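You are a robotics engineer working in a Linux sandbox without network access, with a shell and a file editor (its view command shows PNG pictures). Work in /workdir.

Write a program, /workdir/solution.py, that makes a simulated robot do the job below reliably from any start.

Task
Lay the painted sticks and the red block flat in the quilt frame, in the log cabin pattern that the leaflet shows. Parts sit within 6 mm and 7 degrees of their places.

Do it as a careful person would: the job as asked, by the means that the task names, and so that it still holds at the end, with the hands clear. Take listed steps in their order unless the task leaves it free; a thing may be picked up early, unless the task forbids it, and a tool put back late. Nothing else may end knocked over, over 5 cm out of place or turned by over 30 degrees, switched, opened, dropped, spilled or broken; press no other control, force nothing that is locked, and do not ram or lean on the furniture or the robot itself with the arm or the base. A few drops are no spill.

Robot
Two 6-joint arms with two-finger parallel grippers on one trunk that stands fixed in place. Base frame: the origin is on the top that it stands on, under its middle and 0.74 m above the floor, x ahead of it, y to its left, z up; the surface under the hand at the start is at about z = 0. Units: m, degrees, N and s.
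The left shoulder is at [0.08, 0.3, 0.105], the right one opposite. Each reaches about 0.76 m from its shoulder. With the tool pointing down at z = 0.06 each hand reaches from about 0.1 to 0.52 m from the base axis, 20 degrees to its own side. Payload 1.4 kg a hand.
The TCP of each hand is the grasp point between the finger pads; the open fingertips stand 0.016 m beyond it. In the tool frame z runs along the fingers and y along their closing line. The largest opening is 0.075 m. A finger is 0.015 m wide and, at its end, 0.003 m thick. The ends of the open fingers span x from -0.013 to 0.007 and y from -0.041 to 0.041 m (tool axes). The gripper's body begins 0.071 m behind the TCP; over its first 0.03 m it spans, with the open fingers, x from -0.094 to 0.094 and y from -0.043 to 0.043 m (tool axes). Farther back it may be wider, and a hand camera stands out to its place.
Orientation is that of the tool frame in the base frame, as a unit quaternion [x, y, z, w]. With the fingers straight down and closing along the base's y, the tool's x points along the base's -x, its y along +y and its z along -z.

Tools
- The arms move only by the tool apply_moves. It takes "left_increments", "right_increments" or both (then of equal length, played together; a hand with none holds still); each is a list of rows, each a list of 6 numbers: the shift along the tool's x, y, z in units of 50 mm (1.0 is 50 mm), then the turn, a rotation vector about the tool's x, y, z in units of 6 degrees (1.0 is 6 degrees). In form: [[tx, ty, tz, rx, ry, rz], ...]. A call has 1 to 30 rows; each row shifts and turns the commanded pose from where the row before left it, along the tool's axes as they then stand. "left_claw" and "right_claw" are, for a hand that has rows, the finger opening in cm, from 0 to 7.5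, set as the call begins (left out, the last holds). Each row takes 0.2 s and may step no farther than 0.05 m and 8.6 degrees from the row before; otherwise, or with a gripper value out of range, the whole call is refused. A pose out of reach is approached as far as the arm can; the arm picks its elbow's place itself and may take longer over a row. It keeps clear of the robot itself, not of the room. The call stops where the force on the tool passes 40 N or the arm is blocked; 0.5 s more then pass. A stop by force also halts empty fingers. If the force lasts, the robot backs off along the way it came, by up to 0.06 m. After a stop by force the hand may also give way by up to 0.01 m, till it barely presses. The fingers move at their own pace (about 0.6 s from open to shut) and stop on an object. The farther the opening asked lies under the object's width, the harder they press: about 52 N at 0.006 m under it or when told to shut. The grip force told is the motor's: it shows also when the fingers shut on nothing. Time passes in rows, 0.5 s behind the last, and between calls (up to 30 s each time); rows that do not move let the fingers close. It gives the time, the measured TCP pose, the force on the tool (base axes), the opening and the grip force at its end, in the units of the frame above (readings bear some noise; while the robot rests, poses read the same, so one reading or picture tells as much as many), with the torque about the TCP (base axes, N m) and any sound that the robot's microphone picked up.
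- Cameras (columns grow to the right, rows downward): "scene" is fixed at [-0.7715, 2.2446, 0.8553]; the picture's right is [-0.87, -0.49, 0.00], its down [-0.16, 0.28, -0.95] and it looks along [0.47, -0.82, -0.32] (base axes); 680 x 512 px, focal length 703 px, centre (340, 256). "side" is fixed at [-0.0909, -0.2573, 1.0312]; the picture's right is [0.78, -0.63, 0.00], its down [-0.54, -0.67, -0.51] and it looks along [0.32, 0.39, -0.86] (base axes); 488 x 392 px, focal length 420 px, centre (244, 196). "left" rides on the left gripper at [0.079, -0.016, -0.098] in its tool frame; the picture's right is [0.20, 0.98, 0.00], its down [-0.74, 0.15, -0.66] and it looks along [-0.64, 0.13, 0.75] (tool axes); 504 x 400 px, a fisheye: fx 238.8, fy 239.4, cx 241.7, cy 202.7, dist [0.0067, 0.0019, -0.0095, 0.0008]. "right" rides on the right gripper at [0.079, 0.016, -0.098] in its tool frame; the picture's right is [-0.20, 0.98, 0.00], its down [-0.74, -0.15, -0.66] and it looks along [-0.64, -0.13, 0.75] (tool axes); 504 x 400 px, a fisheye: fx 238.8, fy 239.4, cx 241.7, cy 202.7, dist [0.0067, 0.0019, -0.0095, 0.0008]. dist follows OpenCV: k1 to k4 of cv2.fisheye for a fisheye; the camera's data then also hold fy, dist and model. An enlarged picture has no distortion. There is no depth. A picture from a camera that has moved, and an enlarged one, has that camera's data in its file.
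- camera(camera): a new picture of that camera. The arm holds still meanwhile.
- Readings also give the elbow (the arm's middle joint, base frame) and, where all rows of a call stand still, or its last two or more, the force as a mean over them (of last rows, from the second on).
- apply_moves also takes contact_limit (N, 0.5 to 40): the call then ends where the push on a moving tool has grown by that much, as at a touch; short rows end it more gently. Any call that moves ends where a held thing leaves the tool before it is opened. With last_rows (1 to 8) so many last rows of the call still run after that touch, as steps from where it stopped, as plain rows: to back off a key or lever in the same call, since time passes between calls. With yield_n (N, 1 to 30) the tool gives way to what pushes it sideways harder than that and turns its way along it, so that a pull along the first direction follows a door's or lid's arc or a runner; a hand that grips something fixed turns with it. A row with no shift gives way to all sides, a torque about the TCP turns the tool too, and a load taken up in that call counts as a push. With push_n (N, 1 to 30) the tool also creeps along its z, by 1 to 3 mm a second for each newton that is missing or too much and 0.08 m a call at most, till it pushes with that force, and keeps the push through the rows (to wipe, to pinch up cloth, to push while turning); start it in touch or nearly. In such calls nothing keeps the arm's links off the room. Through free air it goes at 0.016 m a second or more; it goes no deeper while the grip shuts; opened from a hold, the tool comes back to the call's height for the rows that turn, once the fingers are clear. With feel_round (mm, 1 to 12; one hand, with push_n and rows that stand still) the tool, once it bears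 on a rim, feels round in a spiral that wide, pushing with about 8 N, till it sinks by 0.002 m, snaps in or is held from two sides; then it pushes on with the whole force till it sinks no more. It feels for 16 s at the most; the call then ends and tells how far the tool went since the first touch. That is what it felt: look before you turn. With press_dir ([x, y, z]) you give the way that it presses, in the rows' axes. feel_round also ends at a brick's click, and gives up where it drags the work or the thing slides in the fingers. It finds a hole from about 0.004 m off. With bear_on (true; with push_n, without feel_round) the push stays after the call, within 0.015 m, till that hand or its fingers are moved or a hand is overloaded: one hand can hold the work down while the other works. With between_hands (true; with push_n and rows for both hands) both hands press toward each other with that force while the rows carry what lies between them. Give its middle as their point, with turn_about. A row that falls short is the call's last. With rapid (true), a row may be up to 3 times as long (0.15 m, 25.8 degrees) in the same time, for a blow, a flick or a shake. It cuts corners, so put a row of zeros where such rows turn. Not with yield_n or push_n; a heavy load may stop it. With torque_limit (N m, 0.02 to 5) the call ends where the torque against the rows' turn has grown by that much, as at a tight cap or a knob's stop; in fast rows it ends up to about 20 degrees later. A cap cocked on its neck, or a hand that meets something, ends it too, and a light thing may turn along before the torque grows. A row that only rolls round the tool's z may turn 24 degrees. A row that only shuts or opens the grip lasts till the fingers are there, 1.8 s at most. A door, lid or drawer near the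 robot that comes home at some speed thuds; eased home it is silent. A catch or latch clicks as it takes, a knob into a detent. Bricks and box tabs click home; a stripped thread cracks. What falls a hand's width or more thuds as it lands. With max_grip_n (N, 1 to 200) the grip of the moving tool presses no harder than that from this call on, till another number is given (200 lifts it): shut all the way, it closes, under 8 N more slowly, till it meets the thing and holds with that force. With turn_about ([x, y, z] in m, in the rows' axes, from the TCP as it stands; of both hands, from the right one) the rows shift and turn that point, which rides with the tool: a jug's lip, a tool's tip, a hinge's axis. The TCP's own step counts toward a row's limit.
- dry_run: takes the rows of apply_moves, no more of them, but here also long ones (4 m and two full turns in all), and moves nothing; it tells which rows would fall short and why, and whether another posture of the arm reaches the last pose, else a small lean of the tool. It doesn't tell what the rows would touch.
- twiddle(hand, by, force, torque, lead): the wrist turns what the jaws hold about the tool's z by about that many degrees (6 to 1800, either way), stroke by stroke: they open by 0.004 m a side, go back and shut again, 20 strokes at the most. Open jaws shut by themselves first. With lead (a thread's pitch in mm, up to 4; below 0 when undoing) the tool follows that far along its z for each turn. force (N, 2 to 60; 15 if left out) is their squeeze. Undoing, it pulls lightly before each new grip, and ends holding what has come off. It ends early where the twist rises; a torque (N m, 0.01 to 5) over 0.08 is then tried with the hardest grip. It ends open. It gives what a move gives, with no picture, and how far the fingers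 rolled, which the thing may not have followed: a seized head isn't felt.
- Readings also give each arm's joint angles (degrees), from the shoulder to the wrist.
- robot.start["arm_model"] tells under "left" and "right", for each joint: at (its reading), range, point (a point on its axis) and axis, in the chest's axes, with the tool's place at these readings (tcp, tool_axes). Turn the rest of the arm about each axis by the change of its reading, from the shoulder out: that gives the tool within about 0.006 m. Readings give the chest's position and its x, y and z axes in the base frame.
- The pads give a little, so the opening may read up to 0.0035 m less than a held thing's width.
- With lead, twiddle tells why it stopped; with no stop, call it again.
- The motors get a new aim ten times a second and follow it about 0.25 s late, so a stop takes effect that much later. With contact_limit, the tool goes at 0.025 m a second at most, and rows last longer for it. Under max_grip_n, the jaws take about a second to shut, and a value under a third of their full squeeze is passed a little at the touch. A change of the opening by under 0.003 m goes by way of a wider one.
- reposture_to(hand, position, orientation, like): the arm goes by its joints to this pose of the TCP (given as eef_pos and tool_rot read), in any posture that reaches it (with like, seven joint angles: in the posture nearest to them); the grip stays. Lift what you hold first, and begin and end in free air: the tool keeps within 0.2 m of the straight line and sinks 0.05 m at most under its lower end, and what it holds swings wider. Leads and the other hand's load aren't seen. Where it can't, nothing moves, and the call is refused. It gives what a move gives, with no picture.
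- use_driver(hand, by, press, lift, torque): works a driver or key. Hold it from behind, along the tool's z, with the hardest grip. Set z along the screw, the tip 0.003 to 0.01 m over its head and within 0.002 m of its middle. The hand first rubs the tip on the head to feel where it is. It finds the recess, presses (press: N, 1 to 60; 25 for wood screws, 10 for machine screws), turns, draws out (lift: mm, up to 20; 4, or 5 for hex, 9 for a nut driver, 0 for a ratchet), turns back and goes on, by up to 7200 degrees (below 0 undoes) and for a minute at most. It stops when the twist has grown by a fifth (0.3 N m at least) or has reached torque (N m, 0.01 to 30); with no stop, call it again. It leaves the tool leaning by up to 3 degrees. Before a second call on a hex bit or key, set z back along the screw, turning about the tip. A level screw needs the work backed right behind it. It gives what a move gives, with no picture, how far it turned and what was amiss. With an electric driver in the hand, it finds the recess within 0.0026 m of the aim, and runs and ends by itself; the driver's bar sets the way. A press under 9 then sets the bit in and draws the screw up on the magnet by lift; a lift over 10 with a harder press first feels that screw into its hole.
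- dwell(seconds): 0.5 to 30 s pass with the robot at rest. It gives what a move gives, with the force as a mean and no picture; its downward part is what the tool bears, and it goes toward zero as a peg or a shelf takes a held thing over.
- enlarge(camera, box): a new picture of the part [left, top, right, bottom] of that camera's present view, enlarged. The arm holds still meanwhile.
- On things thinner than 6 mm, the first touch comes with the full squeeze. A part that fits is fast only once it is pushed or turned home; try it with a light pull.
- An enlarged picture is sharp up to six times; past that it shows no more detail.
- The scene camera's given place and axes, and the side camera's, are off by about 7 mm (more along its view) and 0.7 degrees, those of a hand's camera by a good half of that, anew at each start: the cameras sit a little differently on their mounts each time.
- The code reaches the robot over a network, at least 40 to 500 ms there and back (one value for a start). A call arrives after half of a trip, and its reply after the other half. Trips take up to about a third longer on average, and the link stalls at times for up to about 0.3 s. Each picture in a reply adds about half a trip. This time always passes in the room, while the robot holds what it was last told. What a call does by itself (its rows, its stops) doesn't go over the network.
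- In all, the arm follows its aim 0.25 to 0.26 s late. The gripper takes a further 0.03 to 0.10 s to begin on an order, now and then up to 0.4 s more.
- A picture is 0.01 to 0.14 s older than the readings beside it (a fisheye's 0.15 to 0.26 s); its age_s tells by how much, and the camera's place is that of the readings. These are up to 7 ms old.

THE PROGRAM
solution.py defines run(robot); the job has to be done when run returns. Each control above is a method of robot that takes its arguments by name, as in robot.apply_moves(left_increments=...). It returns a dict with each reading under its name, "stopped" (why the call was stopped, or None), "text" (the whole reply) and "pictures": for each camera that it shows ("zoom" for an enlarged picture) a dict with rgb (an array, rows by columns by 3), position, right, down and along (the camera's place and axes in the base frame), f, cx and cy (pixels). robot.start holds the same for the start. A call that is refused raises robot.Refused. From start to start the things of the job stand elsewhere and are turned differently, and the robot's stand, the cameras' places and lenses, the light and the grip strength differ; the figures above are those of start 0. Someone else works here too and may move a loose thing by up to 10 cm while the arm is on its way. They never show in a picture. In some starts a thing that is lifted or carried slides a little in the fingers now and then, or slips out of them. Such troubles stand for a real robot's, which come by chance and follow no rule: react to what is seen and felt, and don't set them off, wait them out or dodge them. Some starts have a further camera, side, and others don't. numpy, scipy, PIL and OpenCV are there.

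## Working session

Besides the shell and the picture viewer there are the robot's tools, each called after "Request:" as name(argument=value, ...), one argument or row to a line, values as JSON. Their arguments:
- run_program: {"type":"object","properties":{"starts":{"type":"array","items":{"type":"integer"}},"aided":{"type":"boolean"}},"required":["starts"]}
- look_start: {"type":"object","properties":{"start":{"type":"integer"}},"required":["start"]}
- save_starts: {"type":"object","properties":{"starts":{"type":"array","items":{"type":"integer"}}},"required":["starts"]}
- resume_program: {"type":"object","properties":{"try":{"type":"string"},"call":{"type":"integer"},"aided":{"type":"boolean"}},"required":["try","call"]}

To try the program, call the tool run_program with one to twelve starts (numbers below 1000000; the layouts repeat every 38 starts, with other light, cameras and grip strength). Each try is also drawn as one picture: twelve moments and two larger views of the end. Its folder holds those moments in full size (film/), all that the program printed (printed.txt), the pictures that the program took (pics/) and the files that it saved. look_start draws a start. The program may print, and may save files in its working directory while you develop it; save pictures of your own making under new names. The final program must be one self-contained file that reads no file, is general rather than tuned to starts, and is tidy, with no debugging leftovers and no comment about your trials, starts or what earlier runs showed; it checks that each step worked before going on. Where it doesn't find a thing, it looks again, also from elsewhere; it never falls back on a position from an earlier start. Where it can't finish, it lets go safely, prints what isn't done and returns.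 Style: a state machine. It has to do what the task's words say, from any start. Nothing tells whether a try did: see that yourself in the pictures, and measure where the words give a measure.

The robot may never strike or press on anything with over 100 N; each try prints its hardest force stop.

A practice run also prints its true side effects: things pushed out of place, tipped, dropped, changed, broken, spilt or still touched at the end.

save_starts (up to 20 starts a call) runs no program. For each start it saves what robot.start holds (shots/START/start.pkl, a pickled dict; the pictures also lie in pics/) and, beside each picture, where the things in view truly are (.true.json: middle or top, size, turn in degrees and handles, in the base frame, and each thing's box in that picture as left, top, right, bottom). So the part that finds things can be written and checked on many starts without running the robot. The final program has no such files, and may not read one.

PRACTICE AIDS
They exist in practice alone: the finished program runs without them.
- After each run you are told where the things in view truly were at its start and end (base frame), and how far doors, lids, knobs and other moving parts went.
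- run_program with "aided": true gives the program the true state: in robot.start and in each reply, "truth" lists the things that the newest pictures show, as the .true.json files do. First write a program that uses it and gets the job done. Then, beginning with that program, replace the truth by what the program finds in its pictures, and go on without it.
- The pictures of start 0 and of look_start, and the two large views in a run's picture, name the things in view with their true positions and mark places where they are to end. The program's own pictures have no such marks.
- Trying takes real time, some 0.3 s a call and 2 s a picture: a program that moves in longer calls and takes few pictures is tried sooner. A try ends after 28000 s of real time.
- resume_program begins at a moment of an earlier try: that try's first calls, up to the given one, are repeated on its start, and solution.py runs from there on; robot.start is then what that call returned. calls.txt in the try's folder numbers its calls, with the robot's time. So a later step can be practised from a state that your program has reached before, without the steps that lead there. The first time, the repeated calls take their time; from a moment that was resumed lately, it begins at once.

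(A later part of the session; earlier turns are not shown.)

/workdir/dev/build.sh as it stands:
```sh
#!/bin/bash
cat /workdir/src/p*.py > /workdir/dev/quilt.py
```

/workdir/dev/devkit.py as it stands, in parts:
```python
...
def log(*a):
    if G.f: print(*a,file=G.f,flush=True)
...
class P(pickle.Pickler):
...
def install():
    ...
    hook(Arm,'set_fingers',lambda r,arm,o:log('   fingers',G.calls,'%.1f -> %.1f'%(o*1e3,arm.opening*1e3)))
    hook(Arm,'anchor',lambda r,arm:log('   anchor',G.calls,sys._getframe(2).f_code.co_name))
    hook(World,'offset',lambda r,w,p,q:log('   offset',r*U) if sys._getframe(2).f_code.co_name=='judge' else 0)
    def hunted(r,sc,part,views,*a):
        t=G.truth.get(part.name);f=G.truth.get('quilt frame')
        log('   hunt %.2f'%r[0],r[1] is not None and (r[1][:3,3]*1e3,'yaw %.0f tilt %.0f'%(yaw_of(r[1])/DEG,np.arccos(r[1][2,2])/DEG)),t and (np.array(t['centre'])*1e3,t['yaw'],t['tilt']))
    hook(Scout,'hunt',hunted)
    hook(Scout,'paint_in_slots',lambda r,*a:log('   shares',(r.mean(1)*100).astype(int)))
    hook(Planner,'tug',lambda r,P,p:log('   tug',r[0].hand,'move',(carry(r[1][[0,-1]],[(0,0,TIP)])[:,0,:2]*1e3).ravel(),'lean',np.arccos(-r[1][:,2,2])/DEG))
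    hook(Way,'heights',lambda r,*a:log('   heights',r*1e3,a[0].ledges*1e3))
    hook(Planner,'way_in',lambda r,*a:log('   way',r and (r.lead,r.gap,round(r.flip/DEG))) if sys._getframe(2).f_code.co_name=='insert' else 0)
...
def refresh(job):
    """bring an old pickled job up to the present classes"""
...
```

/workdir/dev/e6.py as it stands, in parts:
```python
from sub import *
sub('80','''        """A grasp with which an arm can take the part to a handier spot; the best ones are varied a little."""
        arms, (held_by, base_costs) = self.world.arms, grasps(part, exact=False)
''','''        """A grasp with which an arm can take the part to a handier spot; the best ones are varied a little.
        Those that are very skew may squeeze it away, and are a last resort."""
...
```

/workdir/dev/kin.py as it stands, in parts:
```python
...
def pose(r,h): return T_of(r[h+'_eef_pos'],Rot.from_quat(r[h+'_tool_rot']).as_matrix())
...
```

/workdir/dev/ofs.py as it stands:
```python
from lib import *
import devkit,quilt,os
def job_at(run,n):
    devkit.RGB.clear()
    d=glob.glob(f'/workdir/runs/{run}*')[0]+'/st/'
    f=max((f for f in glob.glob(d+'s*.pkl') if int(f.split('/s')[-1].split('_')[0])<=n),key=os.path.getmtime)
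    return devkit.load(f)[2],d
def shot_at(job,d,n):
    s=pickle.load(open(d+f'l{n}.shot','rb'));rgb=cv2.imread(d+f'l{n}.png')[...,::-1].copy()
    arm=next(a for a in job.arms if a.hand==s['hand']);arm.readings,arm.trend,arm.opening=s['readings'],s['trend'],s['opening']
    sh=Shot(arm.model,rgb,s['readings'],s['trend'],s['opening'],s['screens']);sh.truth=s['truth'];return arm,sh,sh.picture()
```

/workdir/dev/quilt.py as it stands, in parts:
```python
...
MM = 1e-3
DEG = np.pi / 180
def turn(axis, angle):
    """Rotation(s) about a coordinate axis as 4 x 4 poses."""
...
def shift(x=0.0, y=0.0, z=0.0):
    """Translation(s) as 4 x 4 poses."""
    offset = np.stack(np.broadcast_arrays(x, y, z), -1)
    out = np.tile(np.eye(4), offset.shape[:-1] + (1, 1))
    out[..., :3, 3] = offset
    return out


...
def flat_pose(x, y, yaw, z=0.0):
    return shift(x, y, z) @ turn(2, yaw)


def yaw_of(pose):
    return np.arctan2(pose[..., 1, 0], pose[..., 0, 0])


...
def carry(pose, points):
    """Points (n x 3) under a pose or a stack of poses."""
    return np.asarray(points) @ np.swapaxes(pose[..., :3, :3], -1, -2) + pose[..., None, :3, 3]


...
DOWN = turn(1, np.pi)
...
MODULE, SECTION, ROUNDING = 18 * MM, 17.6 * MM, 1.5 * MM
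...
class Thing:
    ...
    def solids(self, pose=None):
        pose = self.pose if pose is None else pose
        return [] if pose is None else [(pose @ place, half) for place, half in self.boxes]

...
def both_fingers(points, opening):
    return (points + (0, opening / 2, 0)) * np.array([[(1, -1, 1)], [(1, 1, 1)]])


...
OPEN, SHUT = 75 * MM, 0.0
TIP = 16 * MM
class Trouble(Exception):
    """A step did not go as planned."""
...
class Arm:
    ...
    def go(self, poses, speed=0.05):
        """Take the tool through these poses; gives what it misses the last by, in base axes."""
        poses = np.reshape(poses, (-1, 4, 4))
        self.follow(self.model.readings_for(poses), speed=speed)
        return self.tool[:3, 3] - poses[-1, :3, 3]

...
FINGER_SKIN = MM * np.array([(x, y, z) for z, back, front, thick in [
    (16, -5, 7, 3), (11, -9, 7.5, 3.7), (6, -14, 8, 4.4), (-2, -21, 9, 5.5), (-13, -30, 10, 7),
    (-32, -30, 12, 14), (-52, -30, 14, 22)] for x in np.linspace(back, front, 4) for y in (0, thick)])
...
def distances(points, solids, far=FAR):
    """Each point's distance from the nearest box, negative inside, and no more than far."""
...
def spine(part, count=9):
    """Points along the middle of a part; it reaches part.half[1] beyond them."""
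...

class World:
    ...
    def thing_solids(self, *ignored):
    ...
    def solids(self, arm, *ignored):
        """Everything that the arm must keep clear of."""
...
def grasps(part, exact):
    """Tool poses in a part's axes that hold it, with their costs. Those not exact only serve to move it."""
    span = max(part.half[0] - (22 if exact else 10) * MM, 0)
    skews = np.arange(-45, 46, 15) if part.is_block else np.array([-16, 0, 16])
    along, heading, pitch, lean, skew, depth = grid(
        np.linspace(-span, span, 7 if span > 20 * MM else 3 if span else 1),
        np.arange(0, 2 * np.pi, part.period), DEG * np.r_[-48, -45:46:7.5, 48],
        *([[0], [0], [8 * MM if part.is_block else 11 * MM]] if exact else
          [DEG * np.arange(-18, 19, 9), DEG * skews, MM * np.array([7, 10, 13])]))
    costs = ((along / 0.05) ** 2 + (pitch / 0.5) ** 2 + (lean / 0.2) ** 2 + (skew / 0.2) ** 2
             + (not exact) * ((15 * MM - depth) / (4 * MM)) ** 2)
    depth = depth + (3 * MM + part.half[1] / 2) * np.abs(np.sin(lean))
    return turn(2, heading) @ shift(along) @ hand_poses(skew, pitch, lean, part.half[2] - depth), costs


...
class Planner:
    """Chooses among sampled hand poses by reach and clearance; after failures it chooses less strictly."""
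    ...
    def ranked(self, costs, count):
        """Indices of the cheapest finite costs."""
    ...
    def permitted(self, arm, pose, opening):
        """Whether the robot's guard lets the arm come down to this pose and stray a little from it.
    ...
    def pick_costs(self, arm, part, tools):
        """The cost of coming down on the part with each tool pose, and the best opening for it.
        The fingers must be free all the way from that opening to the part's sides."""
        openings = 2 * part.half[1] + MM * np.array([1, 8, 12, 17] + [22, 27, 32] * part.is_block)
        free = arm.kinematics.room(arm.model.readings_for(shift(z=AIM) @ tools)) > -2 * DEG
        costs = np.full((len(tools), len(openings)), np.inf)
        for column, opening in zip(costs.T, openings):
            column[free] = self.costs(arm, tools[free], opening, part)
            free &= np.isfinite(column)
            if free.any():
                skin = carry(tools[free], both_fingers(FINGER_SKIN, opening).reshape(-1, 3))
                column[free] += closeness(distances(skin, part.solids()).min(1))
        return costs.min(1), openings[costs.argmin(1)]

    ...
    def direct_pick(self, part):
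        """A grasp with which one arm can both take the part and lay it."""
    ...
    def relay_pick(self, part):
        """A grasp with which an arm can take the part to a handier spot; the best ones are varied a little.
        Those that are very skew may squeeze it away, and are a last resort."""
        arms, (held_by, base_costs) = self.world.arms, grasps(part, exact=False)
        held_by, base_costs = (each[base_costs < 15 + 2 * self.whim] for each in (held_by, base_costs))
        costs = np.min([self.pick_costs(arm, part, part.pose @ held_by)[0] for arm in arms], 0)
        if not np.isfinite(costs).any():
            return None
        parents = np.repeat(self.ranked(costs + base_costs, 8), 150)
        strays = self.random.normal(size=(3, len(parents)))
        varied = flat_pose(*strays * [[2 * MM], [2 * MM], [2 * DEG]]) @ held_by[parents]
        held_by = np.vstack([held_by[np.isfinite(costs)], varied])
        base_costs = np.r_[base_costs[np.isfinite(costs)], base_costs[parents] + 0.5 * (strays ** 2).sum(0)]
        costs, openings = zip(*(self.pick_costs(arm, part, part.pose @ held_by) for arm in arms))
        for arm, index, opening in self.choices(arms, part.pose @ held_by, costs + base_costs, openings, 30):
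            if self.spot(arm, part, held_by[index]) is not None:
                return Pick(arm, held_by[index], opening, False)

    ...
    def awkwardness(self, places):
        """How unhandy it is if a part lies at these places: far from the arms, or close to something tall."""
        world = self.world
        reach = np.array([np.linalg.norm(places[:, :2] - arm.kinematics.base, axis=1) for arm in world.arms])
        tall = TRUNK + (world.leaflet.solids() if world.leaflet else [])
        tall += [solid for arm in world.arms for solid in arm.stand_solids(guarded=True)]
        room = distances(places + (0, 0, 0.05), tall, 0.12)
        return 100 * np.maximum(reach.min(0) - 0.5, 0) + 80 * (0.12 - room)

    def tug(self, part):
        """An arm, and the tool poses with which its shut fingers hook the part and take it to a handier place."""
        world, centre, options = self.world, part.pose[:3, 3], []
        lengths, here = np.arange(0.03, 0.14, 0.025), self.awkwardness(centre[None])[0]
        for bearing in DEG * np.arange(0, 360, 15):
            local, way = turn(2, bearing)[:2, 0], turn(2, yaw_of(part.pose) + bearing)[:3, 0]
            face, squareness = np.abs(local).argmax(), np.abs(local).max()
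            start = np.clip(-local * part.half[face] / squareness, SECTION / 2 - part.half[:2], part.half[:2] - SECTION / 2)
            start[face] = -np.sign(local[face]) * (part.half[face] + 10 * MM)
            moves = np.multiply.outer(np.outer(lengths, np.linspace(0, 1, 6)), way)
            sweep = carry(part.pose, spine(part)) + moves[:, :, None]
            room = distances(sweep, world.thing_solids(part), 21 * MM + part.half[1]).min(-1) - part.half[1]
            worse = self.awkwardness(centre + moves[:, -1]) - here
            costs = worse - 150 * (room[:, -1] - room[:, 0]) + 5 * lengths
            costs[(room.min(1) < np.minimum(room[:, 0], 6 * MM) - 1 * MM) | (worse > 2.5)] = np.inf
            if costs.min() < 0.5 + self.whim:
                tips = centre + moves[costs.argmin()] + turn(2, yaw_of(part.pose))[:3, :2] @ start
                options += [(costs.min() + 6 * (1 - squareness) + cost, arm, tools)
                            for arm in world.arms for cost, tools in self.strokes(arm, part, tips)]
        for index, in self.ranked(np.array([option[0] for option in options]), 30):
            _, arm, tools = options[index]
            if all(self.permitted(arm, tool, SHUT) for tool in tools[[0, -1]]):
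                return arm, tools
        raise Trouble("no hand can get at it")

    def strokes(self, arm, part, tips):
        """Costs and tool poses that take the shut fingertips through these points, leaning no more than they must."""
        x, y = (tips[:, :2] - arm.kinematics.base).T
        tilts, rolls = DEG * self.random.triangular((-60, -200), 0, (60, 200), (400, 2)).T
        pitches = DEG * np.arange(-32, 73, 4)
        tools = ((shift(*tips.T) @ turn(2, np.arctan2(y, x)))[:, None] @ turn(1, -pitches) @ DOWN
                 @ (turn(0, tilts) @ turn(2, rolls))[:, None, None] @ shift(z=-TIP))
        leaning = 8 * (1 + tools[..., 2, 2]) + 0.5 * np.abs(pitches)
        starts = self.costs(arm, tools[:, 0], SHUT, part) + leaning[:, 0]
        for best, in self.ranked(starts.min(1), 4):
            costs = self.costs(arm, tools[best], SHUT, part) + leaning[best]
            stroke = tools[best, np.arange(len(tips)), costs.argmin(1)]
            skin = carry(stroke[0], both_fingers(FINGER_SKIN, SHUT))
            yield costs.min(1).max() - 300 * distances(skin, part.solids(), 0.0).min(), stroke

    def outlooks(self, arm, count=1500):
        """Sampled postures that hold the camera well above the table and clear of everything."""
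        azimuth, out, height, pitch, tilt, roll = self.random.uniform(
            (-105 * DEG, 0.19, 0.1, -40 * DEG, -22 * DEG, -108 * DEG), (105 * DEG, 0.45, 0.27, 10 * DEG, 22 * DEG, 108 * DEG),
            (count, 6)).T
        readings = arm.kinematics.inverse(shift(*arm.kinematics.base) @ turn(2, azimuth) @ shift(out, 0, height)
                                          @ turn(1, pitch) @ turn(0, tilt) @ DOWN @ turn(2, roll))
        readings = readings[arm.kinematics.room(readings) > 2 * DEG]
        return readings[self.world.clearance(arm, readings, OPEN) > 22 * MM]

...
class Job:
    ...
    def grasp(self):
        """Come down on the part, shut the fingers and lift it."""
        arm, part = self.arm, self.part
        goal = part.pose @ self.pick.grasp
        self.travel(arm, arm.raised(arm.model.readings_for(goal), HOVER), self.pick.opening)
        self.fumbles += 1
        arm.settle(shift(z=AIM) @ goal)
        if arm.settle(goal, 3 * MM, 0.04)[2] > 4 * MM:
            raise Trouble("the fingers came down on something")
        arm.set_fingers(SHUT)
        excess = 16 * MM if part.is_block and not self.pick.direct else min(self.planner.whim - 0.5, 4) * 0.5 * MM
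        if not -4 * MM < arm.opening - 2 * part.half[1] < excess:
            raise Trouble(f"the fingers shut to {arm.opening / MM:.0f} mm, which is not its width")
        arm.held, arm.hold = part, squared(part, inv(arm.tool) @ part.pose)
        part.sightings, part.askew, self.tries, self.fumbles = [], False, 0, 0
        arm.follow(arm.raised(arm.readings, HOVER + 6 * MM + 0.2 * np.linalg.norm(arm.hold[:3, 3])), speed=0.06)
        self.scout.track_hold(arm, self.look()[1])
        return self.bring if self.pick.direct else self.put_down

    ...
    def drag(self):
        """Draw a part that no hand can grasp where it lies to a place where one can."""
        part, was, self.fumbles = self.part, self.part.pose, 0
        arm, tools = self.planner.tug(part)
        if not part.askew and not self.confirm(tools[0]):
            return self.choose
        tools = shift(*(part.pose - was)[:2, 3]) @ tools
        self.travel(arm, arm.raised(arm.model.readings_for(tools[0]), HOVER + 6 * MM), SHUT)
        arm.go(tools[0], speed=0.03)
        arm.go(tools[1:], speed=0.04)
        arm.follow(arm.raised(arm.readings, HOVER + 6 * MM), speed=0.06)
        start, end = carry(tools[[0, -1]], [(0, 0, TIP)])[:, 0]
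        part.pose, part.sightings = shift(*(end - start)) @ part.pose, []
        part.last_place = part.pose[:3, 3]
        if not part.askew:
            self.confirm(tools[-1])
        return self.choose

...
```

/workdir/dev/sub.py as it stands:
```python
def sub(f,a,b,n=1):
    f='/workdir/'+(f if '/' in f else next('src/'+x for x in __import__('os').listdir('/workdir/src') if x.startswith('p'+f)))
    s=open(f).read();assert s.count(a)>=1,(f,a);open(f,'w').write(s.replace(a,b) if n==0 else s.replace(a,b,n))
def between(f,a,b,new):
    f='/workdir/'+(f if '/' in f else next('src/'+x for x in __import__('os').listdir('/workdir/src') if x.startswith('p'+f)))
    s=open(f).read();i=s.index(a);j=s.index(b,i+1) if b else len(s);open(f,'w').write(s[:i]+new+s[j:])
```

Request:
run_program(
  starts=[114,152,76,38],
  aided=true,
)

```text
start 114: the program ran to its end; ended at 1210 s after 666 calls; force stops 0; side effects: none; picture: runs/032_start114/film.png
truly, at the start (base frame, m): quilt frame middle [0.278, 0.299, 0.01], turned 15.0 degrees; red block middle [0.662, 0.561, 0.009], turned -133.0 degrees; short yellow stick middle [0.645, 0.752, 0.009], turned 139.0 degrees; long yellow stick middle [0.462, 0.353, 0.009], turned 122.0 degrees; short teal stick middle [0.152, -0.077, 0.009], turned 176.0 degrees; long teal stick middle [0.494, 0.282, 0.009], turned 160.0 degrees; short pink stick middle [0.281, 0.514, 0.014], turned 106.0 degrees; long pink stick middle [0.114, 0.531, 0.009], turned 40.0 degrees; short purple stick middle [0.239, -0.082, 0.014], turned 33.0 degrees; long purple stick middle [0.367, -0.149, 0.009], turned -176.0 degrees; short beige stick middle [0.507, 0.845, 0.009], turned -14.0 degrees; long beige stick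 middle [0.441, 0.529, 0.014], turned -33.0 degrees; short blue stick middle [0.122, 0.043, 0.009], turned -106.0 degrees; long blue stick middle [0.41, -0.07, 0.014], turned 0.0 degrees; short white stick middle [0.29, 0.685, 0.014], turned 0.0 degrees; long white stick middle [0.277, 0.619, 0.014], turned 175.0 degrees
truly, at the end (base frame, m): quilt frame middle [0.278, 0.299, 0.01], turned 15.0 degrees; red block middle [0.687, 0.574, 0.009], turned -140.0 degrees; short yellow stick middle [0.279, 0.291, 0.02], turned 121.0 degrees; long yellow stick middle [0.462, 0.353, 0.009], turned 122.0 degrees; short teal stick middle [0.152, -0.077, 0.009], turned 176.0 degrees; long teal stick middle [0.494, 0.282, 0.009], turned 160.0 degrees; short pink stick middle [0.281, 0.514, 0.014], turned 106.0 degrees; long pink stick middle [0.114, 0.531, 0.009], turned 40.0 degrees; short purple stick middle [0.239, -0.082, 0.014], turned 33.0 degrees; long purple stick middle [0.367, -0.149, 0.009], turned -176.0 degrees; short beige stick middle [0.42, 0.191, 0.009], turned 15.0 degrees; long beige stick middle [0.441, 0.529, 0.014], turned -33.0 degrees; short blue stick middle [0.122, 0.043, 0.009], turned -106.0 degrees; long blue stick middle [0.41, -0.07, 0.014], turned 0.0 degrees; short white stick middle [0.29, 0.685, 0.014], turned 0.0 degrees; long white stick middle [0.277, 0.619, 0.014], turned 175.0 degrees
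red block: the fingers shut to 0 mm, which is not its width
red block: no hand can get at it
red block: no hand can get at it
red block: it is not where it was thought
red block: no hand can get at it
red block: no hand can get at it
red block: the fingers shut to 0 mm, which is not its width
red block GIVEN UP
short yellow stick fetched after 8 rounds
short beige stick: the left arm was stopped: stopped in row 9 (left hand): the held thing left the tool; the commanded pose is now the measured one
short beige stick fetched after 8 rounds

start 152: the program ran to its end; ended at 791 s after 450 calls; force stops 0; side effects: none; picture: runs/032_start152/film.png
truly, at the start (base frame, m): quilt frame middle [0.278, 0.299, 0.01], turned 15.0 degrees; red block middle [0.662, 0.561, 0.009], turned -133.0 degrees; short yellow stick middle [0.645, 0.752, 0.009], turned 139.0 degrees; long yellow stick middle [0.462, 0.353, 0.009], turned 122.0 degrees; short teal stick middle [0.152, -0.077, 0.009], turned 176.0 degrees; long teal stick middle [0.494, 0.282, 0.009], turned 160.0 degrees; short pink stick middle [0.281, 0.514, 0.014], turned 106.0 degrees; long pink stick middle [0.114, 0.531, 0.009], turned 40.0 degrees; short purple stick middle [0.239, -0.082, 0.014], turned 33.0 degrees; long purple stick middle [0.367, -0.149, 0.009], turned -176.0 degrees; short beige stick middle [0.507, 0.845, 0.009], turned -14.0 degrees; long beige stick middle [0.441, 0.529, 0.014], turned -33.0 degrees; short blue stick middle [0.122, 0.043, 0.009], turned -106.0 degrees; long blue stick middle [0.41, -0.07, 0.014], turned 0.0 degrees; short white stick middle [0.29, 0.685, 0.014], turned 0.0 degrees; long white stick middle [0.277, 0.619, 0.014], turned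 175.0 degrees
truly, at the end (base frame, m): quilt frame middle [0.278, 0.299, 0.01], turned 15.0 degrees; red block middle [0.299, 0.271, 0.02], turned 135.0 degrees; short yellow stick middle [0.301, 0.351, 0.02], turned 118.0 degrees; long yellow stick middle [0.462, 0.353, 0.009], turned 122.0 degrees; short teal stick middle [0.152, -0.077, 0.009], turned 176.0 degrees; long teal stick middle [0.494, 0.282, 0.009], turned 160.0 degrees; short pink stick middle [0.281, 0.514, 0.014], turned 106.0 degrees; long pink stick middle [0.114, 0.531, 0.009], turned 40.0 degrees; short purple stick middle [0.239, -0.082, 0.014], turned 33.0 degrees; long purple stick middle [0.367, -0.149, 0.009], turned -176.0 degrees; short beige stick middle [0.419, 0.31, 0.009], turned -76.0 degrees; long beige stick middle [0.441, 0.529, 0.014], turned -33.0 degrees; short blue stick middle [0.122, 0.043, 0.009], turned -106.0 degrees; long blue stick middle [0.41, -0.07, 0.014], turned 0.0 degrees; short white stick middle [0.29, 0.685, 0.014], turned 0.0 degrees; long white stick middle [0.277, 0.619, 0.014], turned 175.0 degrees
red block: the fingers shut to 0 mm, which is not its width
red block: the fingers shut to 0 mm, which is not its width
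red block fetched after 9 rounds
short yellow stick fetched after 6 rounds
short beige stick fetched after 4 rounds

start 76: the program ran to its end; ended at 667 s after 370 calls; force stops 0; side effects: none; picture: runs/032_start76/film.png
truly, at the start (base frame, m): quilt frame middle [0.278, 0.299, 0.01], turned 15.0 degrees; red block middle [0.662, 0.561, 0.009], turned -133.0 degrees; short yellow stick middle [0.645, 0.752, 0.009], turned 139.0 degrees; long yellow stick middle [0.462, 0.353, 0.009], turned 122.0 degrees; short teal stick middle [0.152, -0.077, 0.009], turned 176.0 degrees; long teal stick middle [0.494, 0.282, 0.009], turned 160.0 degrees; short pink stick middle [0.281, 0.514, 0.014], turned 106.0 degrees; long pink stick middle [0.114, 0.531, 0.009], turned 40.0 degrees; short purple stick middle [0.239, -0.082, 0.014], turned 33.0 degrees; long purple stick middle [0.367, -0.149, 0.009], turned -176.0 degrees; short beige stick middle [0.507, 0.845, 0.009], turned -14.0 degrees; long beige stick middle [0.441, 0.529, 0.014], turned -33.0 degrees; short blue stick middle [0.122, 0.043, 0.009], turned -106.0 degrees; long blue stick middle [0.41, -0.07, 0.014], turned 0.0 degrees; short white stick middle [0.29, 0.685, 0.014], turned 0.0 degrees; long white stick middle [0.277, 0.619, 0.014], turned 175.0 degrees
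truly, at the end (base frame, m): quilt frame middle [0.278, 0.299, 0.01], turned 15.0 degrees; red block middle [0.422, 0.045, 0.014], turned 106.0 degrees; short yellow stick middle [0.277, 0.311, 0.02], turned 76.0 degrees; long yellow stick middle [0.462, 0.353, 0.009], turned 122.0 degrees; short teal stick middle [0.152, -0.077, 0.009], turned 176.0 degrees; long teal stick middle [0.494, 0.282, 0.009], turned 160.0 degrees; short pink stick middle [0.281, 0.514, 0.014], turned 106.0 degrees; long pink stick middle [0.114, 0.531, 0.009], turned 40.0 degrees; short purple stick middle [0.239, -0.082, 0.014], turned 33.0 degrees; long purple stick middle [0.367, -0.149, 0.009], turned -176.0 degrees; short beige stick middle [0.281, 0.251, 0.02], turned 29.0 degrees; long beige stick middle [0.441, 0.529, 0.014], turned -33.0 degrees; short blue stick middle [0.122, 0.043, 0.009], turned -106.0 degrees; long blue stick middle [0.41, -0.07, 0.014], turned 0.0 degrees; short white stick middle [0.29, 0.685, 0.014], turned 0.0 degrees; long white stick middle [0.277, 0.619, 0.014], turned 175.0 degrees
red block: no hand can get at it
red block: no hand can get at it
red block fetched after 7 rounds
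short yellow stick fetched after 5 rounds
short beige stick fetched after 2 rounds

start 38: the program ran to its end; ended at 665 s after 361 calls; force stops 0; side effects: none; picture: runs/032_start38/film.png
truly, at the start (base frame, m): quilt frame middle [0.278, 0.299, 0.01], turned 15.0 degrees; red block middle [0.662, 0.561, 0.009], turned -133.0 degrees; short yellow stick middle [0.645, 0.752, 0.009], turned 139.0 degrees; long yellow stick middle [0.462, 0.353, 0.009], turned 122.0 degrees; short teal stick middle [0.152, -0.077, 0.009], turned 176.0 degrees; long teal stick middle [0.494, 0.282, 0.009], turned 160.0 degrees; short pink stick middle [0.281, 0.514, 0.014], turned 106.0 degrees; long pink stick middle [0.114, 0.531, 0.009], turned 40.0 degrees; short purple stick middle [0.239, -0.082, 0.014], turned 33.0 degrees; long purple stick middle [0.367, -0.149, 0.009], turned -176.0 degrees; short beige stick middle [0.507, 0.845, 0.009], turned -14.0 degrees; long beige stick middle [0.441, 0.529, 0.014], turned -33.0 degrees; short blue stick middle [0.122, 0.043, 0.009], turned -106.0 degrees; long blue stick middle [0.41, -0.07, 0.014], turned 0.0 degrees; short white stick middle [0.29, 0.685, 0.014], turned 0.0 degrees; long white stick middle [0.277, 0.619, 0.014], turned 175.0 degrees
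truly, at the end (base frame, m): quilt frame middle [0.278, 0.299, 0.01], turned 15.0 degrees; red block middle [0.683, 0.58, 0.009], turned -159.0 degrees; short yellow stick middle [0.298, 0.31, 0.02], turned 105.0 degrees; long yellow stick middle [0.462, 0.353, 0.009], turned 122.0 degrees; short teal stick middle [0.152, -0.077, 0.009], turned 176.0 degrees; long teal stick middle [0.494, 0.282, 0.009], turned 160.0 degrees; short pink stick middle [0.281, 0.514, 0.014], turned 106.0 degrees; long pink stick middle [0.114, 0.531, 0.009], turned 40.0 degrees; short purple stick middle [0.239, -0.082, 0.014], turned 33.0 degrees; long purple stick middle [0.367, -0.149, 0.009], turned -176.0 degrees; short beige stick middle [0.303, 0.252, 0.02], turned 15.0 degrees; long beige stick middle [0.441, 0.529, 0.014], turned -33.0 degrees; short blue stick middle [0.122, 0.043, 0.009], turned -106.0 degrees; long blue stick middle [0.41, -0.07, 0.014], turned 0.0 degrees; short white stick middle [0.29, 0.685, 0.014], turned 0.0 degrees; long white stick middle [0.277, 0.619, 0.014], turned 175.0 degrees
red block: no hand can get at it
red block: no hand can get at it
red block: no hand can get at it
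red block: no hand can get at it
red block: no hand can get at it
red block: no hand can get at it
red block: no hand can get at it
red block: no hand can get at it
red block GIVEN UP
short yellow stick fetched after 6 rounds
short beige stick fetched after 4 rounds
```

```bash
cd /workdir; for s in 114 152 76 38; do echo == $s; awk '/short yellow/{exit} /red block/{f=1} f' runs/032_start$s/log.txt | grep -v "look\|fingers [0-9]* [1-9]\|anchor\|RECOVER\|PLAN\|DEV\|CHOOSE\|JUDGE\|offset\|fit \|settle" | sed 's/ cpu=[0-9]*//; s/  */ /g; s/red block//' | cut -c1-150 | head -32; done
```

```text
== 114
119 t=214 DRAG  at [652.7 552.1 12.9] yaw 53
 fingers 122 0.0 -> 0.0
 tug left move [643. 524.5 632.3 603.8] lean [49.1 49.1 49.1 49.1 49.1 49.1]
 fingers 132 0.0 -> 0.0
 go 135 drag miss [-2.2 3. -0.3] F [-4.6, -2.7, 1.6]
 go 136 drag miss [-0.5 0.2 -2.6] F [2.1, 1.0, 1.1]
 truth ([0.668, 0.57, 0.009], -145.0, 0)
145 t=282 APPROACH  at [666.5 566.3 9.1] yaw 34 left RELAY grasp [-10. 5.9 17. ] z [0.64, -0.38, -0.67] open 63
149 t=289 GRASP  
 fingers 159 0.0 -> 0.0
 TROUBLE the fingers shut to 0 mm, which is not its width
165 t=313 APPROACH  at [665. 566.5 9.5] yaw 34 left RELAY grasp [-10.3 5.9 17. ] z [0.64, -0.37, -0.67] open 58
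169 t=317 DRAG  at [681.3 570.9 10. ] yaw 40
 TROUBLE no hand can get at it
170 t=325 DRAG  at [681.3 570.9 10. ] yaw 40
 TROUBLE no hand can get at it
171 t=332 LOCATE  
 hunt 0.49 (array([681.1, 568.3, 11.7]), 'yaw 50 tilt 14') (array([687., 574., 9.]), -140.0, 0)
 TROUBLE it is not where it was thought
187 t=361 SEARCH  
190 t=365 DRAG  at [682.4 570.5 11. ] yaw 41
 TROUBLE no hand can get at it
191 t=375 DRAG  at [682.4 570.5 11. ] yaw 41
 TROUBLE no hand can get at it
192 t=384 LOCATE  
 hunt 0.51 (array([656.7, 554.8, 21.2]), 'yaw 30 tilt 88') (array([687., 574., 9.]), -140.0, 0)
213 t=421 APPROACH  at [656.7 554.8 21.2] yaw 30 left RELAY grasp [-22.9 -3.7 12.4] z [0.74, 0.12, -0.66] open 48
213 t=421 GRASP  
 fingers 222 0.0 -> 0.0
 TROUBLE the fingers shut to 0 mm, which is not its width
== 152
119 t=212 DRAG  at [658.2 556.6 10.9] yaw 48
 fingers 122 0.0 -> 0.0
 tug left move [646.3 529.9 657.6 583.7] lean [46.5 49.7 53. 53. 53. 56.4]
 fingers 129 0.0 -> 0.2
 go 132 drag miss [-1.5 3. -2.9] F [-1.0, -2.0, 1.6]
 go 133 drag miss [ 1.2 -3.6 4.5] F [7.7, 6.0, -0.3]
 truth ([0.683, 0.588, 0.009], -149.0, 0)
138 t=272 DRAG  at [682.2 583.9 9.4] yaw 30
 fingers 139 0.0 -> 0.0
 tug left move [708.6 593.7 583.1 559.9] lean [58.9 52.9 47.3 44.7 40. 38. ]
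 fingers 147 0.0 -> 0.1
 go 150 drag miss [-0.9 3.7 2.6] F [2.7, 1.6, 2.5]
 go 151 drag miss [ 0.1 -0.9 0.4] F [6.8, 4.8, 1.1]
 truth ([0.652, 0.573, 0.009], -147.0, 0)
156 t=307 DRAG  at [651.3 570.6 9.6] yaw 32
 fingers 157 0.0 -> 0.0
 tug left move [666.2 547.1 623.4 614.7] lean [61.5 58.3 58.3 58.3 55.2 55.2]
 fingers 165 0.0 -> 0.1
 go 168 drag miss [-1. 3.2 4.9] F [-5.8, -4.2, 1.9]
 go 169 drag miss [2.1 1. 6.9] F [6.2, 5.8, 1.0]
 truth ([0.626, 0.612, 0.009], -144.0, 0)
178 t=350 APPROACH  at [625.4 608.3 9.8] yaw 36 left RELAY grasp [-18.3 4.6 15.8] z [0.65, -0.29, -0.7] open 63
182 t=356 GRASP  
 fingers 192 0.0 -> 0.3
 TROUBLE the fingers shut to 0 mm, which is not its width
198 t=379 APPROACH  at [622.3 606.3 11.3] yaw 35 left RELAY grasp [-17.8 0.6 13.6] z [0.62, 0.03, -0.78] open 58
206 t=389 APPROACH  at [636.5 601.1 9.5] yaw 47 left RELAY grasp [-8.6 17.3 15.8] z [0.46, -0.55, -0.7] open 63
210 t=395 GRASP  
 fingers 218 0.0 -> 0.0
 TROUBLE the fingers shut to 0 mm, which is not its width
220 t=410 DRAG  at [634.2 603.3 9.2] yaw 47
 tug left move [659.7 617.5 583.2 594.1] lean [45.1 41.8 41.8 38.6 35.6 32.7]
== 76
119 t=208 DRAG  at [657.6 557.1 11.2] yaw 46
 fingers 122 0.0 -> 0.0
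 tug left move [644.7 530.9 643.8 585.9] lean [49.1 49.1 52.5 52.5 49.1 52.5]
 fingers 129 0.0 -> 0.0
 go 132 drag miss [-1.2 2.3 0.8] F [-0.2, -0.5, 2.2]
 go 133 drag miss [ 0.4 -1.6 0.3] F [7.6, 6.4, -0.6]
 truth ([0.673, 0.573, 0.009], -151.0, 0)
138 t=264 DRAG  at [671.8 570.1 9.4] yaw 28
 TROUBLE no hand can get at it
139 t=270 DRAG  at [671.8 570.1 9.4] yaw 28
 fingers 140 0.0 -> 0.0
 tug left move [651.6 549. 667.3 574.5] lean [59.3 59.3 59.3 62.4 62.4 62.4]
 fingers 147 0.0 -> 0.0
 go 150 drag miss [-0.8 2.6 -0.7] F [-3.0, -1.3, 0.6]
 go 151 drag miss [ 1.1 -1.8 -2.2] F [-10.9, -9.6, 1.6]
 truth ([0.688, 0.582, 0.009], -161.0, 0)
156 t=296 DRAG  at [687. 578.6 8.8] yaw 19
 TROUBLE no hand can get at it
157 t=302 DRAG  at [687. 578.6 8.8] yaw 19
 fingers 158 0.0 -> 0.0
 tug left move [686.5 607.8 680.8 578.4] lean [57.5 57.5 54.7 54.7 54.7 54.7]
 fingers 166 0.0 -> 0.0
 go 169 drag miss [ 1.4 -1.4 -0.9] F [-1.1, -1.1, 1.5]
 go 170 drag miss [2.1 5.5 8.8] F [13.5, 9.4, 0.0]
 truth ([0.689, 0.578, 0.009], -161.0, 0)
175 t=335 DRAG  at [686.9 578.4 11.2] yaw 21
 fingers 176 0.0 -> 0.0
 tug left move [714.6 583.8 585.2 570.8] lean [60.3 54.6 51.9 46.9 54.6 57.4]
 fingers 184 0.0 -> 0.0
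 go 187 drag miss [-1.6 3.3 1.3] F [-8.1, -4.1, 1.2]
 go 188 drag miss [ 1.3 -0.6 1.1] F [4.6, 3.3, -1.4]
 truth ([0.668, 0.572, 0.009], -160.0, 0)
== 38
121 t=212 DRAG  at [655.7 556. 11.4] yaw 48
 fingers 124 0.0 -> 0.0
 tug left move [643.7 529.3 641. 584.3] lean [49.1 49.1 49.1 49.1 49.1 49.1]
 fingers 131 0.0 -> 0.0
 go 134 drag miss [-0.1 0.4 -2.3] F [-5.1, -3.1, 2.0]
 go 135 drag miss [ 0.3 -1.8 -1.9] F [-7.1, -5.5, 0.0]
 truth ([0.672, 0.575, 0.009], -150.0, 0)
141 t=270 DRAG  at [671.1 570.6 10.5] yaw 29
 fingers 142 0.0 -> 0.2
 tug left move [651. 549.4 666.4 602.2] lean [55. 57.7 49.8 52.3 52.3 55. ]
 fingers 150 0.0 -> 0.3
 go 153 drag miss [-0.3 -0.9 -2. ] F [-3.0, -3.0, 1.5]
 go 154 drag miss [-0.6 -0.6 0.1] F [6.6, 4.4, 0.3]
 truth ([0.683, 0.58, 0.009], -159.0, 0)
163 t=306 DRAG  at [682.2 578.2 9.6] yaw 21
 TROUBLE no hand can get at it
164 t=312 DRAG  at [682.2 578.2 9.6] yaw 21
 TROUBLE no hand can get at it
165 t=319 DRAG  at [682.2 578.2 9.6] yaw 21
 TROUBLE no hand can get at it
166 t=327 LOCATE  
 hunt 0.69 (array([683.4, 575.8, 8. ]), 'yaw 22 tilt 0') (array([683., 580., 9.]), -159.0, 0)
181 t=350 DRAG  at [683.4 575.8 8.8] yaw 22
 TROUBLE no hand can get at it
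182 t=362 DRAG  at [683.4 575.8 8.8] yaw 22
 TROUBLE no hand can get at it
183 t=370 DRAG  at [683.4 575.8 8.8] yaw 22
 TROUBLE no hand can get at it
184 t=379 LOCATE  
 hunt 0.62 (array([682.7, 574.7, 8.9]), 'yaw 22 tilt 4') (array([683., 580., 9.]), -159.0, 0)
200 t=402 DRAG  at [682.7 574.7 8.8] yaw 22
 TROUBLE no hand can get at it
```

```bash
cd /workdir/dev; cp -r ../src ../src_032; cat > e7.py <<'E'
from sub import *
sub('80','''        """A grasp with which an arm can take the part to a handier spot; the best ones are varied a little.
        Those that are very skew may squeeze it away, and are a last resort."""
        arms, (held_by, base_costs) = self.world.arms, grasps(part, exact=False)
        held_by, base_costs = (each[base_costs < 15 + 2 * self.whim] for each in (held_by, base_costs))
''','''        """A grasp with which an arm can take the part to a handier spot; the best ones are varied a little."""
        arms, (held_by, base_costs) = self.world.arms, grasps(part, exact=False)
''')
sub('80','''    skews = np.arange(-45, 46, 15) if part.is_block else np.array([-16, 0, 16])
''','')
sub('80','DEG * skews, MM','DEG * np.arange(-16, 17, 8), MM')
sub('80','''MM * np.array([1, 8, 12, 17] + [22, 27, 32] * part.is_block)''','''MM * np.array([1, 8, 12, 17] + [22] * part.is_block)''')
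sub('90','''excess = 16 * MM if part.is_block and not self.pick.direct else min(''','excess = min(')
sub('80','''        return 100 * np.maximum(reach.min(0) - 0.5, 0) + 80 * (0.12 - room)''','''        return np.interp(reach.min(0), (0.5, 0.63, 0.9), (0, 13, 80)) + 80 * (0.12 - room)''')
between('80','    def tug(self, part):','    def outlooks(','''    def tug(self, part):
        """An arm, its opening and the tool poses with which a fingertip hooks the part and takes it to a handier place.
        A push that is not square on a face may as well send the part along that face's normal."""
        world, centre, options = self.world, part.pose[:3, 3], []
        lengths, here = np.arange(0.03, 0.14, 0.025), self.awkwardness(centre[None])[0]
        axes = turn(2, yaw_of(part.pose))[:3, :2]
        for bearing in DEG * np.arange(0, 360, 15):
            local = turn(2, bearing)[:2, 0]
            face, squareness = np.abs(local).argmax(), np.abs(local).max()
            start = np.clip(-local * part.half[face] / squareness, SECTION / 2 - part.half[:2], part.half[:2] - SECTION / 2)
            start[face] = -np.sign(local[face]) * (part.half[face] + 10 * MM)
            moves = np.multiply.outer(np.outer(lengths, np.linspace(0, 1, 6)), axes @ local)
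            sweep = carry(part.pose, spine(part)) + moves[:, :, None]
            room = distances(sweep, world.thing_solids(part), 21 * MM + part.half[1]).min(-1) - part.half[1]
            worse = self.awkwardness(centre + moves[:, -1]) - here
            aside = self.awkwardness(centre + 25 * MM * np.sign(local[face]) * axes.T[[face]])[0] - here
            costs = worse + max(aside, 0) - 150 * (room[:, -1] - room[:, 0]) + 5 * lengths
            costs[(room.min(1) < np.minimum(room[:, 0], 6 * MM) - 1 * MM) | (np.maximum(worse, aside) > 2.5)] = np.inf
            if costs.min() < 0.5 + self.whim:
                tips = centre + moves[costs.argmin()] + axes @ start
                options += [(costs.min() + 6 * (1 - squareness) + cost, arm, opening, tools)
                            for arm in world.arms for cost, opening, tools in self.strokes(arm, part, tips)]
        for index, in self.ranked(np.array([option[0] for option in options]), 30):
            _, arm, opening, tools = options[index]
            if all(self.permitted(arm, tool, opening) for tool in tools[[0, -1]]):
                return arm, opening, tools
        raise Trouble("no hand can get at it")

    def strokes(self, arm, part, tips, count=400):
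        """Costs, openings and tool poses that take the shut fingertips, or one of the open ones,
        through these points or a little above them, leaning no more than they must."""
        x, y = (tips[:, :2] - arm.kinematics.base).T
        pitches = DEG * np.arange(-32, 73, 3)
        bases = (shift(*tips.T) @ turn(2, np.arctan2(y, x)))[:, None] @ turn(1, -pitches) @ DOWN
        for side, widest in [(0, (60, 200)), (-1, (35, 60)), (1, (35, 60))]:
            opening = abs(side) * OPEN
            tilts, rolls = DEG * self.random.triangular(np.negative(widest), 0, widest, (count, 2)).T
            lifts = self.random.uniform(0, 4 * MM, (count, 1, 1))
            hands = turn(0, tilts) @ turn(2, rolls) @ shift(0, side * (OPEN / 2 + 1.5 * MM), -TIP)
            tools = shift(z=lifts) @ bases @ hands[:, None, None]
            leaning = 8 * (1 + tools[..., 2, 2]) + 0.5 * np.abs(pitches) + 300 * lifts + abs(side)
            starts = self.costs(arm, tools[:, 0], opening, part) + leaning[:, 0]
            for best, in self.ranked(starts.min(1), 4):
                costs = self.costs(arm, tools[best], opening, part) + leaning[best]
                stroke = tools[best, np.arange(len(tips)), costs.argmin(1)]
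                skin = carry(stroke[0], both_fingers(FINGER_SKIN, opening))
                yield costs.min(1).max() - 300 * distances(skin, part.solids(), 0.0).min(), opening, stroke

''')
sub('90','''        arm, tools = self.planner.tug(part)''','''        arm, opening, tools = self.planner.tug(part)''')
sub('90','''HOVER + 6 * MM), SHUT)
        arm.go(tools[0], speed=0.03)''','''HOVER + 6 * MM), opening)
        arm.go(tools[0], speed=0.03)''')
sub('dev/devkit.py',"""log('   tug',r[0].hand,'move',(carry(r[1][[0,-1]],[(0,0,TIP)])[:,0,:2]*1e3).ravel(),'lean',np.arccos(-r[1][:,2,2])/DEG)""","""log('   tug',r[0].hand,r[1],'move',(carry(r[2][[0,-1]],[(0,0,TIP)])[:,0]*1e3).ravel(),'lean',np.arccos(-r[2][:,2,2])/DEG)""")
E
python e7.py; ./build.sh; cat > t77.py <<'E'
from ofs import *
np.set_printoptions(precision=1,suppress=True,linewidth=200)
Planner.permitted=lambda s,*a:True
job,d=job_at('030_start152',1086);devkit.refresh(job);w=job.world;P=job.planner;p=job.part
for x,y,a in eval(sys.argv[1]):
    p.pose=flat_pose(x*MM,y*MM,a*DEG,.0092);P.whim=0;P.failures=[];t0=time.time()
    k=P.direct_pick(p) or P.relay_pick(p);print(x,y,a,'%.1fs'%(time.time()-t0))
    if k: T=p.pose@k.grasp;print('  ',k.arm.hand,k.direct,k.opening,'tip',carry(T,[(0,0,TIP)])*1e3,'z',T[:3,2].round(2).tolist(),'y',T[:3,1].round(2).tolist(),P.pick_costs(k.arm,p,T[None])[0])
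    try:
        r=P.tug(p);print('   tug',r[0].hand,r[1],'%.1fs'%(time.time()-t0),'lean',np.arccos(-r[2][:,2,2])/DEG,'head',np.arctan2(r[2][:,1,2],r[2][:,0,2])/DEG);print('     ',(carry(r[2][[0,-1]],[(0,-r[1]/2,TIP),(0,r[1]/2,TIP)])*1e3).reshape(2,-1).tolist().__repr__()[:0],*(carry(r[2][[0,-1]],[(0,-r[1]/2,TIP),(0,r[1]/2,TIP)])*1e3).reshape(2,-1))
    except Trouble as e: print('  ',e)
E
(python t77.py "[(662,558,47),(672,571,29),(686,562,39)]" > /tmp/o1 &  python t77.py "[(683,578,21),(683,656,49),(636,601,47)]" > /tmp/o2; wait); cat /tmp/o1 /tmp/o2
```

```text
662 558 47 0.3s
   no hand can get at it
672 571 29 0.2s
   no hand can get at it
686 562 39 0.2s
   no hand can get at it
683 578 21 0.2s
   no hand can get at it
683 656 49 0.2s
   tug left 0.0 10.7s lean [59.3 53.7 48.  42.5 37.1 31.8] head [11.4 10.5  9.2  7.4  4.8  1.1]
       [708.  671.1  10.8 708.  671.1  10.8] [585.1 628.8  10.8 585.1 628.8  10.8]
636 601 47 0.3s
   tug left 0.0 25.1s lean [43.9 38.8 36.3 33.9 31.5 29.3] head [ -1.7  -5.   -6.9  -9.1 -11.8 -14.9]
       [661.5 615.2  10.2 661.5 615.2  10.2] [585.  591.8  10.2 585.  591.8  10.2]
```

```bash
cd /workdir; ls; ls dev src src_032; cat solution.py | head -50; wc -l src/*.py
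```

```text
dev
pics
runs
shots
solution.py
src
src_020
src_032
start0
v
dev:
__pycache__
build.sh
cal.pkl
cal_true.pkl
cal_true2.pkl
cam.py
cams.pkl
devkit.py
dist.py
e1.py
e2.py
e3.py
e4.py
e5.py
e6.py
e7.py
fit0.py
guard.pkl
kin.py
lag.pkl
lay.pkl
lg.sh
lib.py
mont.py
mv.py
obs.pkl
ofs.py
probe_control.py
quilt.py
show.py
sol_dev.py
sol_resume.py
sub.py
sum.py
summ.py
t1.py
t10.py
t11.py
t12.py
t13.py
t14.py
t15.py
t16.py
t17.py
t18.py
t19.py
t2.py
t20.py
t21.py
t22.py
t23.py
t24.py
t25.py
t26.py
t27.py
t28.py
t29.py
t3.py
t30.py
t31.py
t32.py
t33.py
t34.py
t35.py
t36.py
t37.py
t38.py
t39.py
t4.py
t40.py
t41.py
t42.py
t43.py
t44.py
t45.py
t46.py
t47.py
t48.py
t5.py
t50.py
t51.py
t52.py
t53.py
t54.py
t55.py
t56.py
t57.py
t58.py
t59.py
t6.py
t60.py
t61.py
t62.py
t63.py
t64.py
t65.py
t66.py
t67.py
t68.py
t69.py
t7.py
t70.py
t71.py
t72.py
t73.py
t74.py
t75.py
t76.py
t77.py
t8.py
t9.py

src:
p00_head.py
p10_geometry.py
p20_kinematics.py
p30_things.py
p40_vision.py
p50_calibration.py
p60_arm.py
p70_world.py
p75_scout.py
p80_planning.py
p90_job.py

src_032:
p00_head.py
p10_geometry.py
p20_kinematics.py
p30_things.py
p40_vision.py
p50_calibration.py
p60_arm.py
p70_world.py
p75_scout.py
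p80_planning.py
p90_job.py
import sys
sys.path.insert(0,'/workdir/dev')
import devkit
from devkit import *
ORDER=['red block','short yellow stick','short beige stick']
World.loose=lambda s:sorted([p for p in s.parts if p not in s.laid],key=lambda p:ORDER.index(p.name) if p.name in ORDER else 9)
def relay(self):
    return self.put_down
def done(r,job):
    print(job.part.name,'fetched after',job.rounds,'rounds');ORDER.remove(job.part.name)
Job.bring=relay
hook(Job,'put_down',done)
def tr(r,job):
    t=G.truth.get(job.part.name);log('   truth',t and (t['centre'],t['yaw'],t['tilt']))
hook(Job,'drag',tr)
def until(job,n):
    if n=='choose' and job.rounds>9 and job.part.name in ORDER: print(job.part.name,'GIVEN UP');ORDER.remove(job.part.name)
    return not ORDER
def run(robot):
    devkit.main(robot,until=until)
    10 src/p00_head.py
    89 src/p10_geometry.py
    85 src/p20_kinematics.py
   121 src/p30_things.py
   268 src/p40_vision.py
   172 src/p50_calibration.py
   157 src/p60_arm.py
   166 src/p70_world.py
   218 src/p75_scout.py
   343 src/p80_planning.py
   497 src/p90_job.py
  2126 total
```

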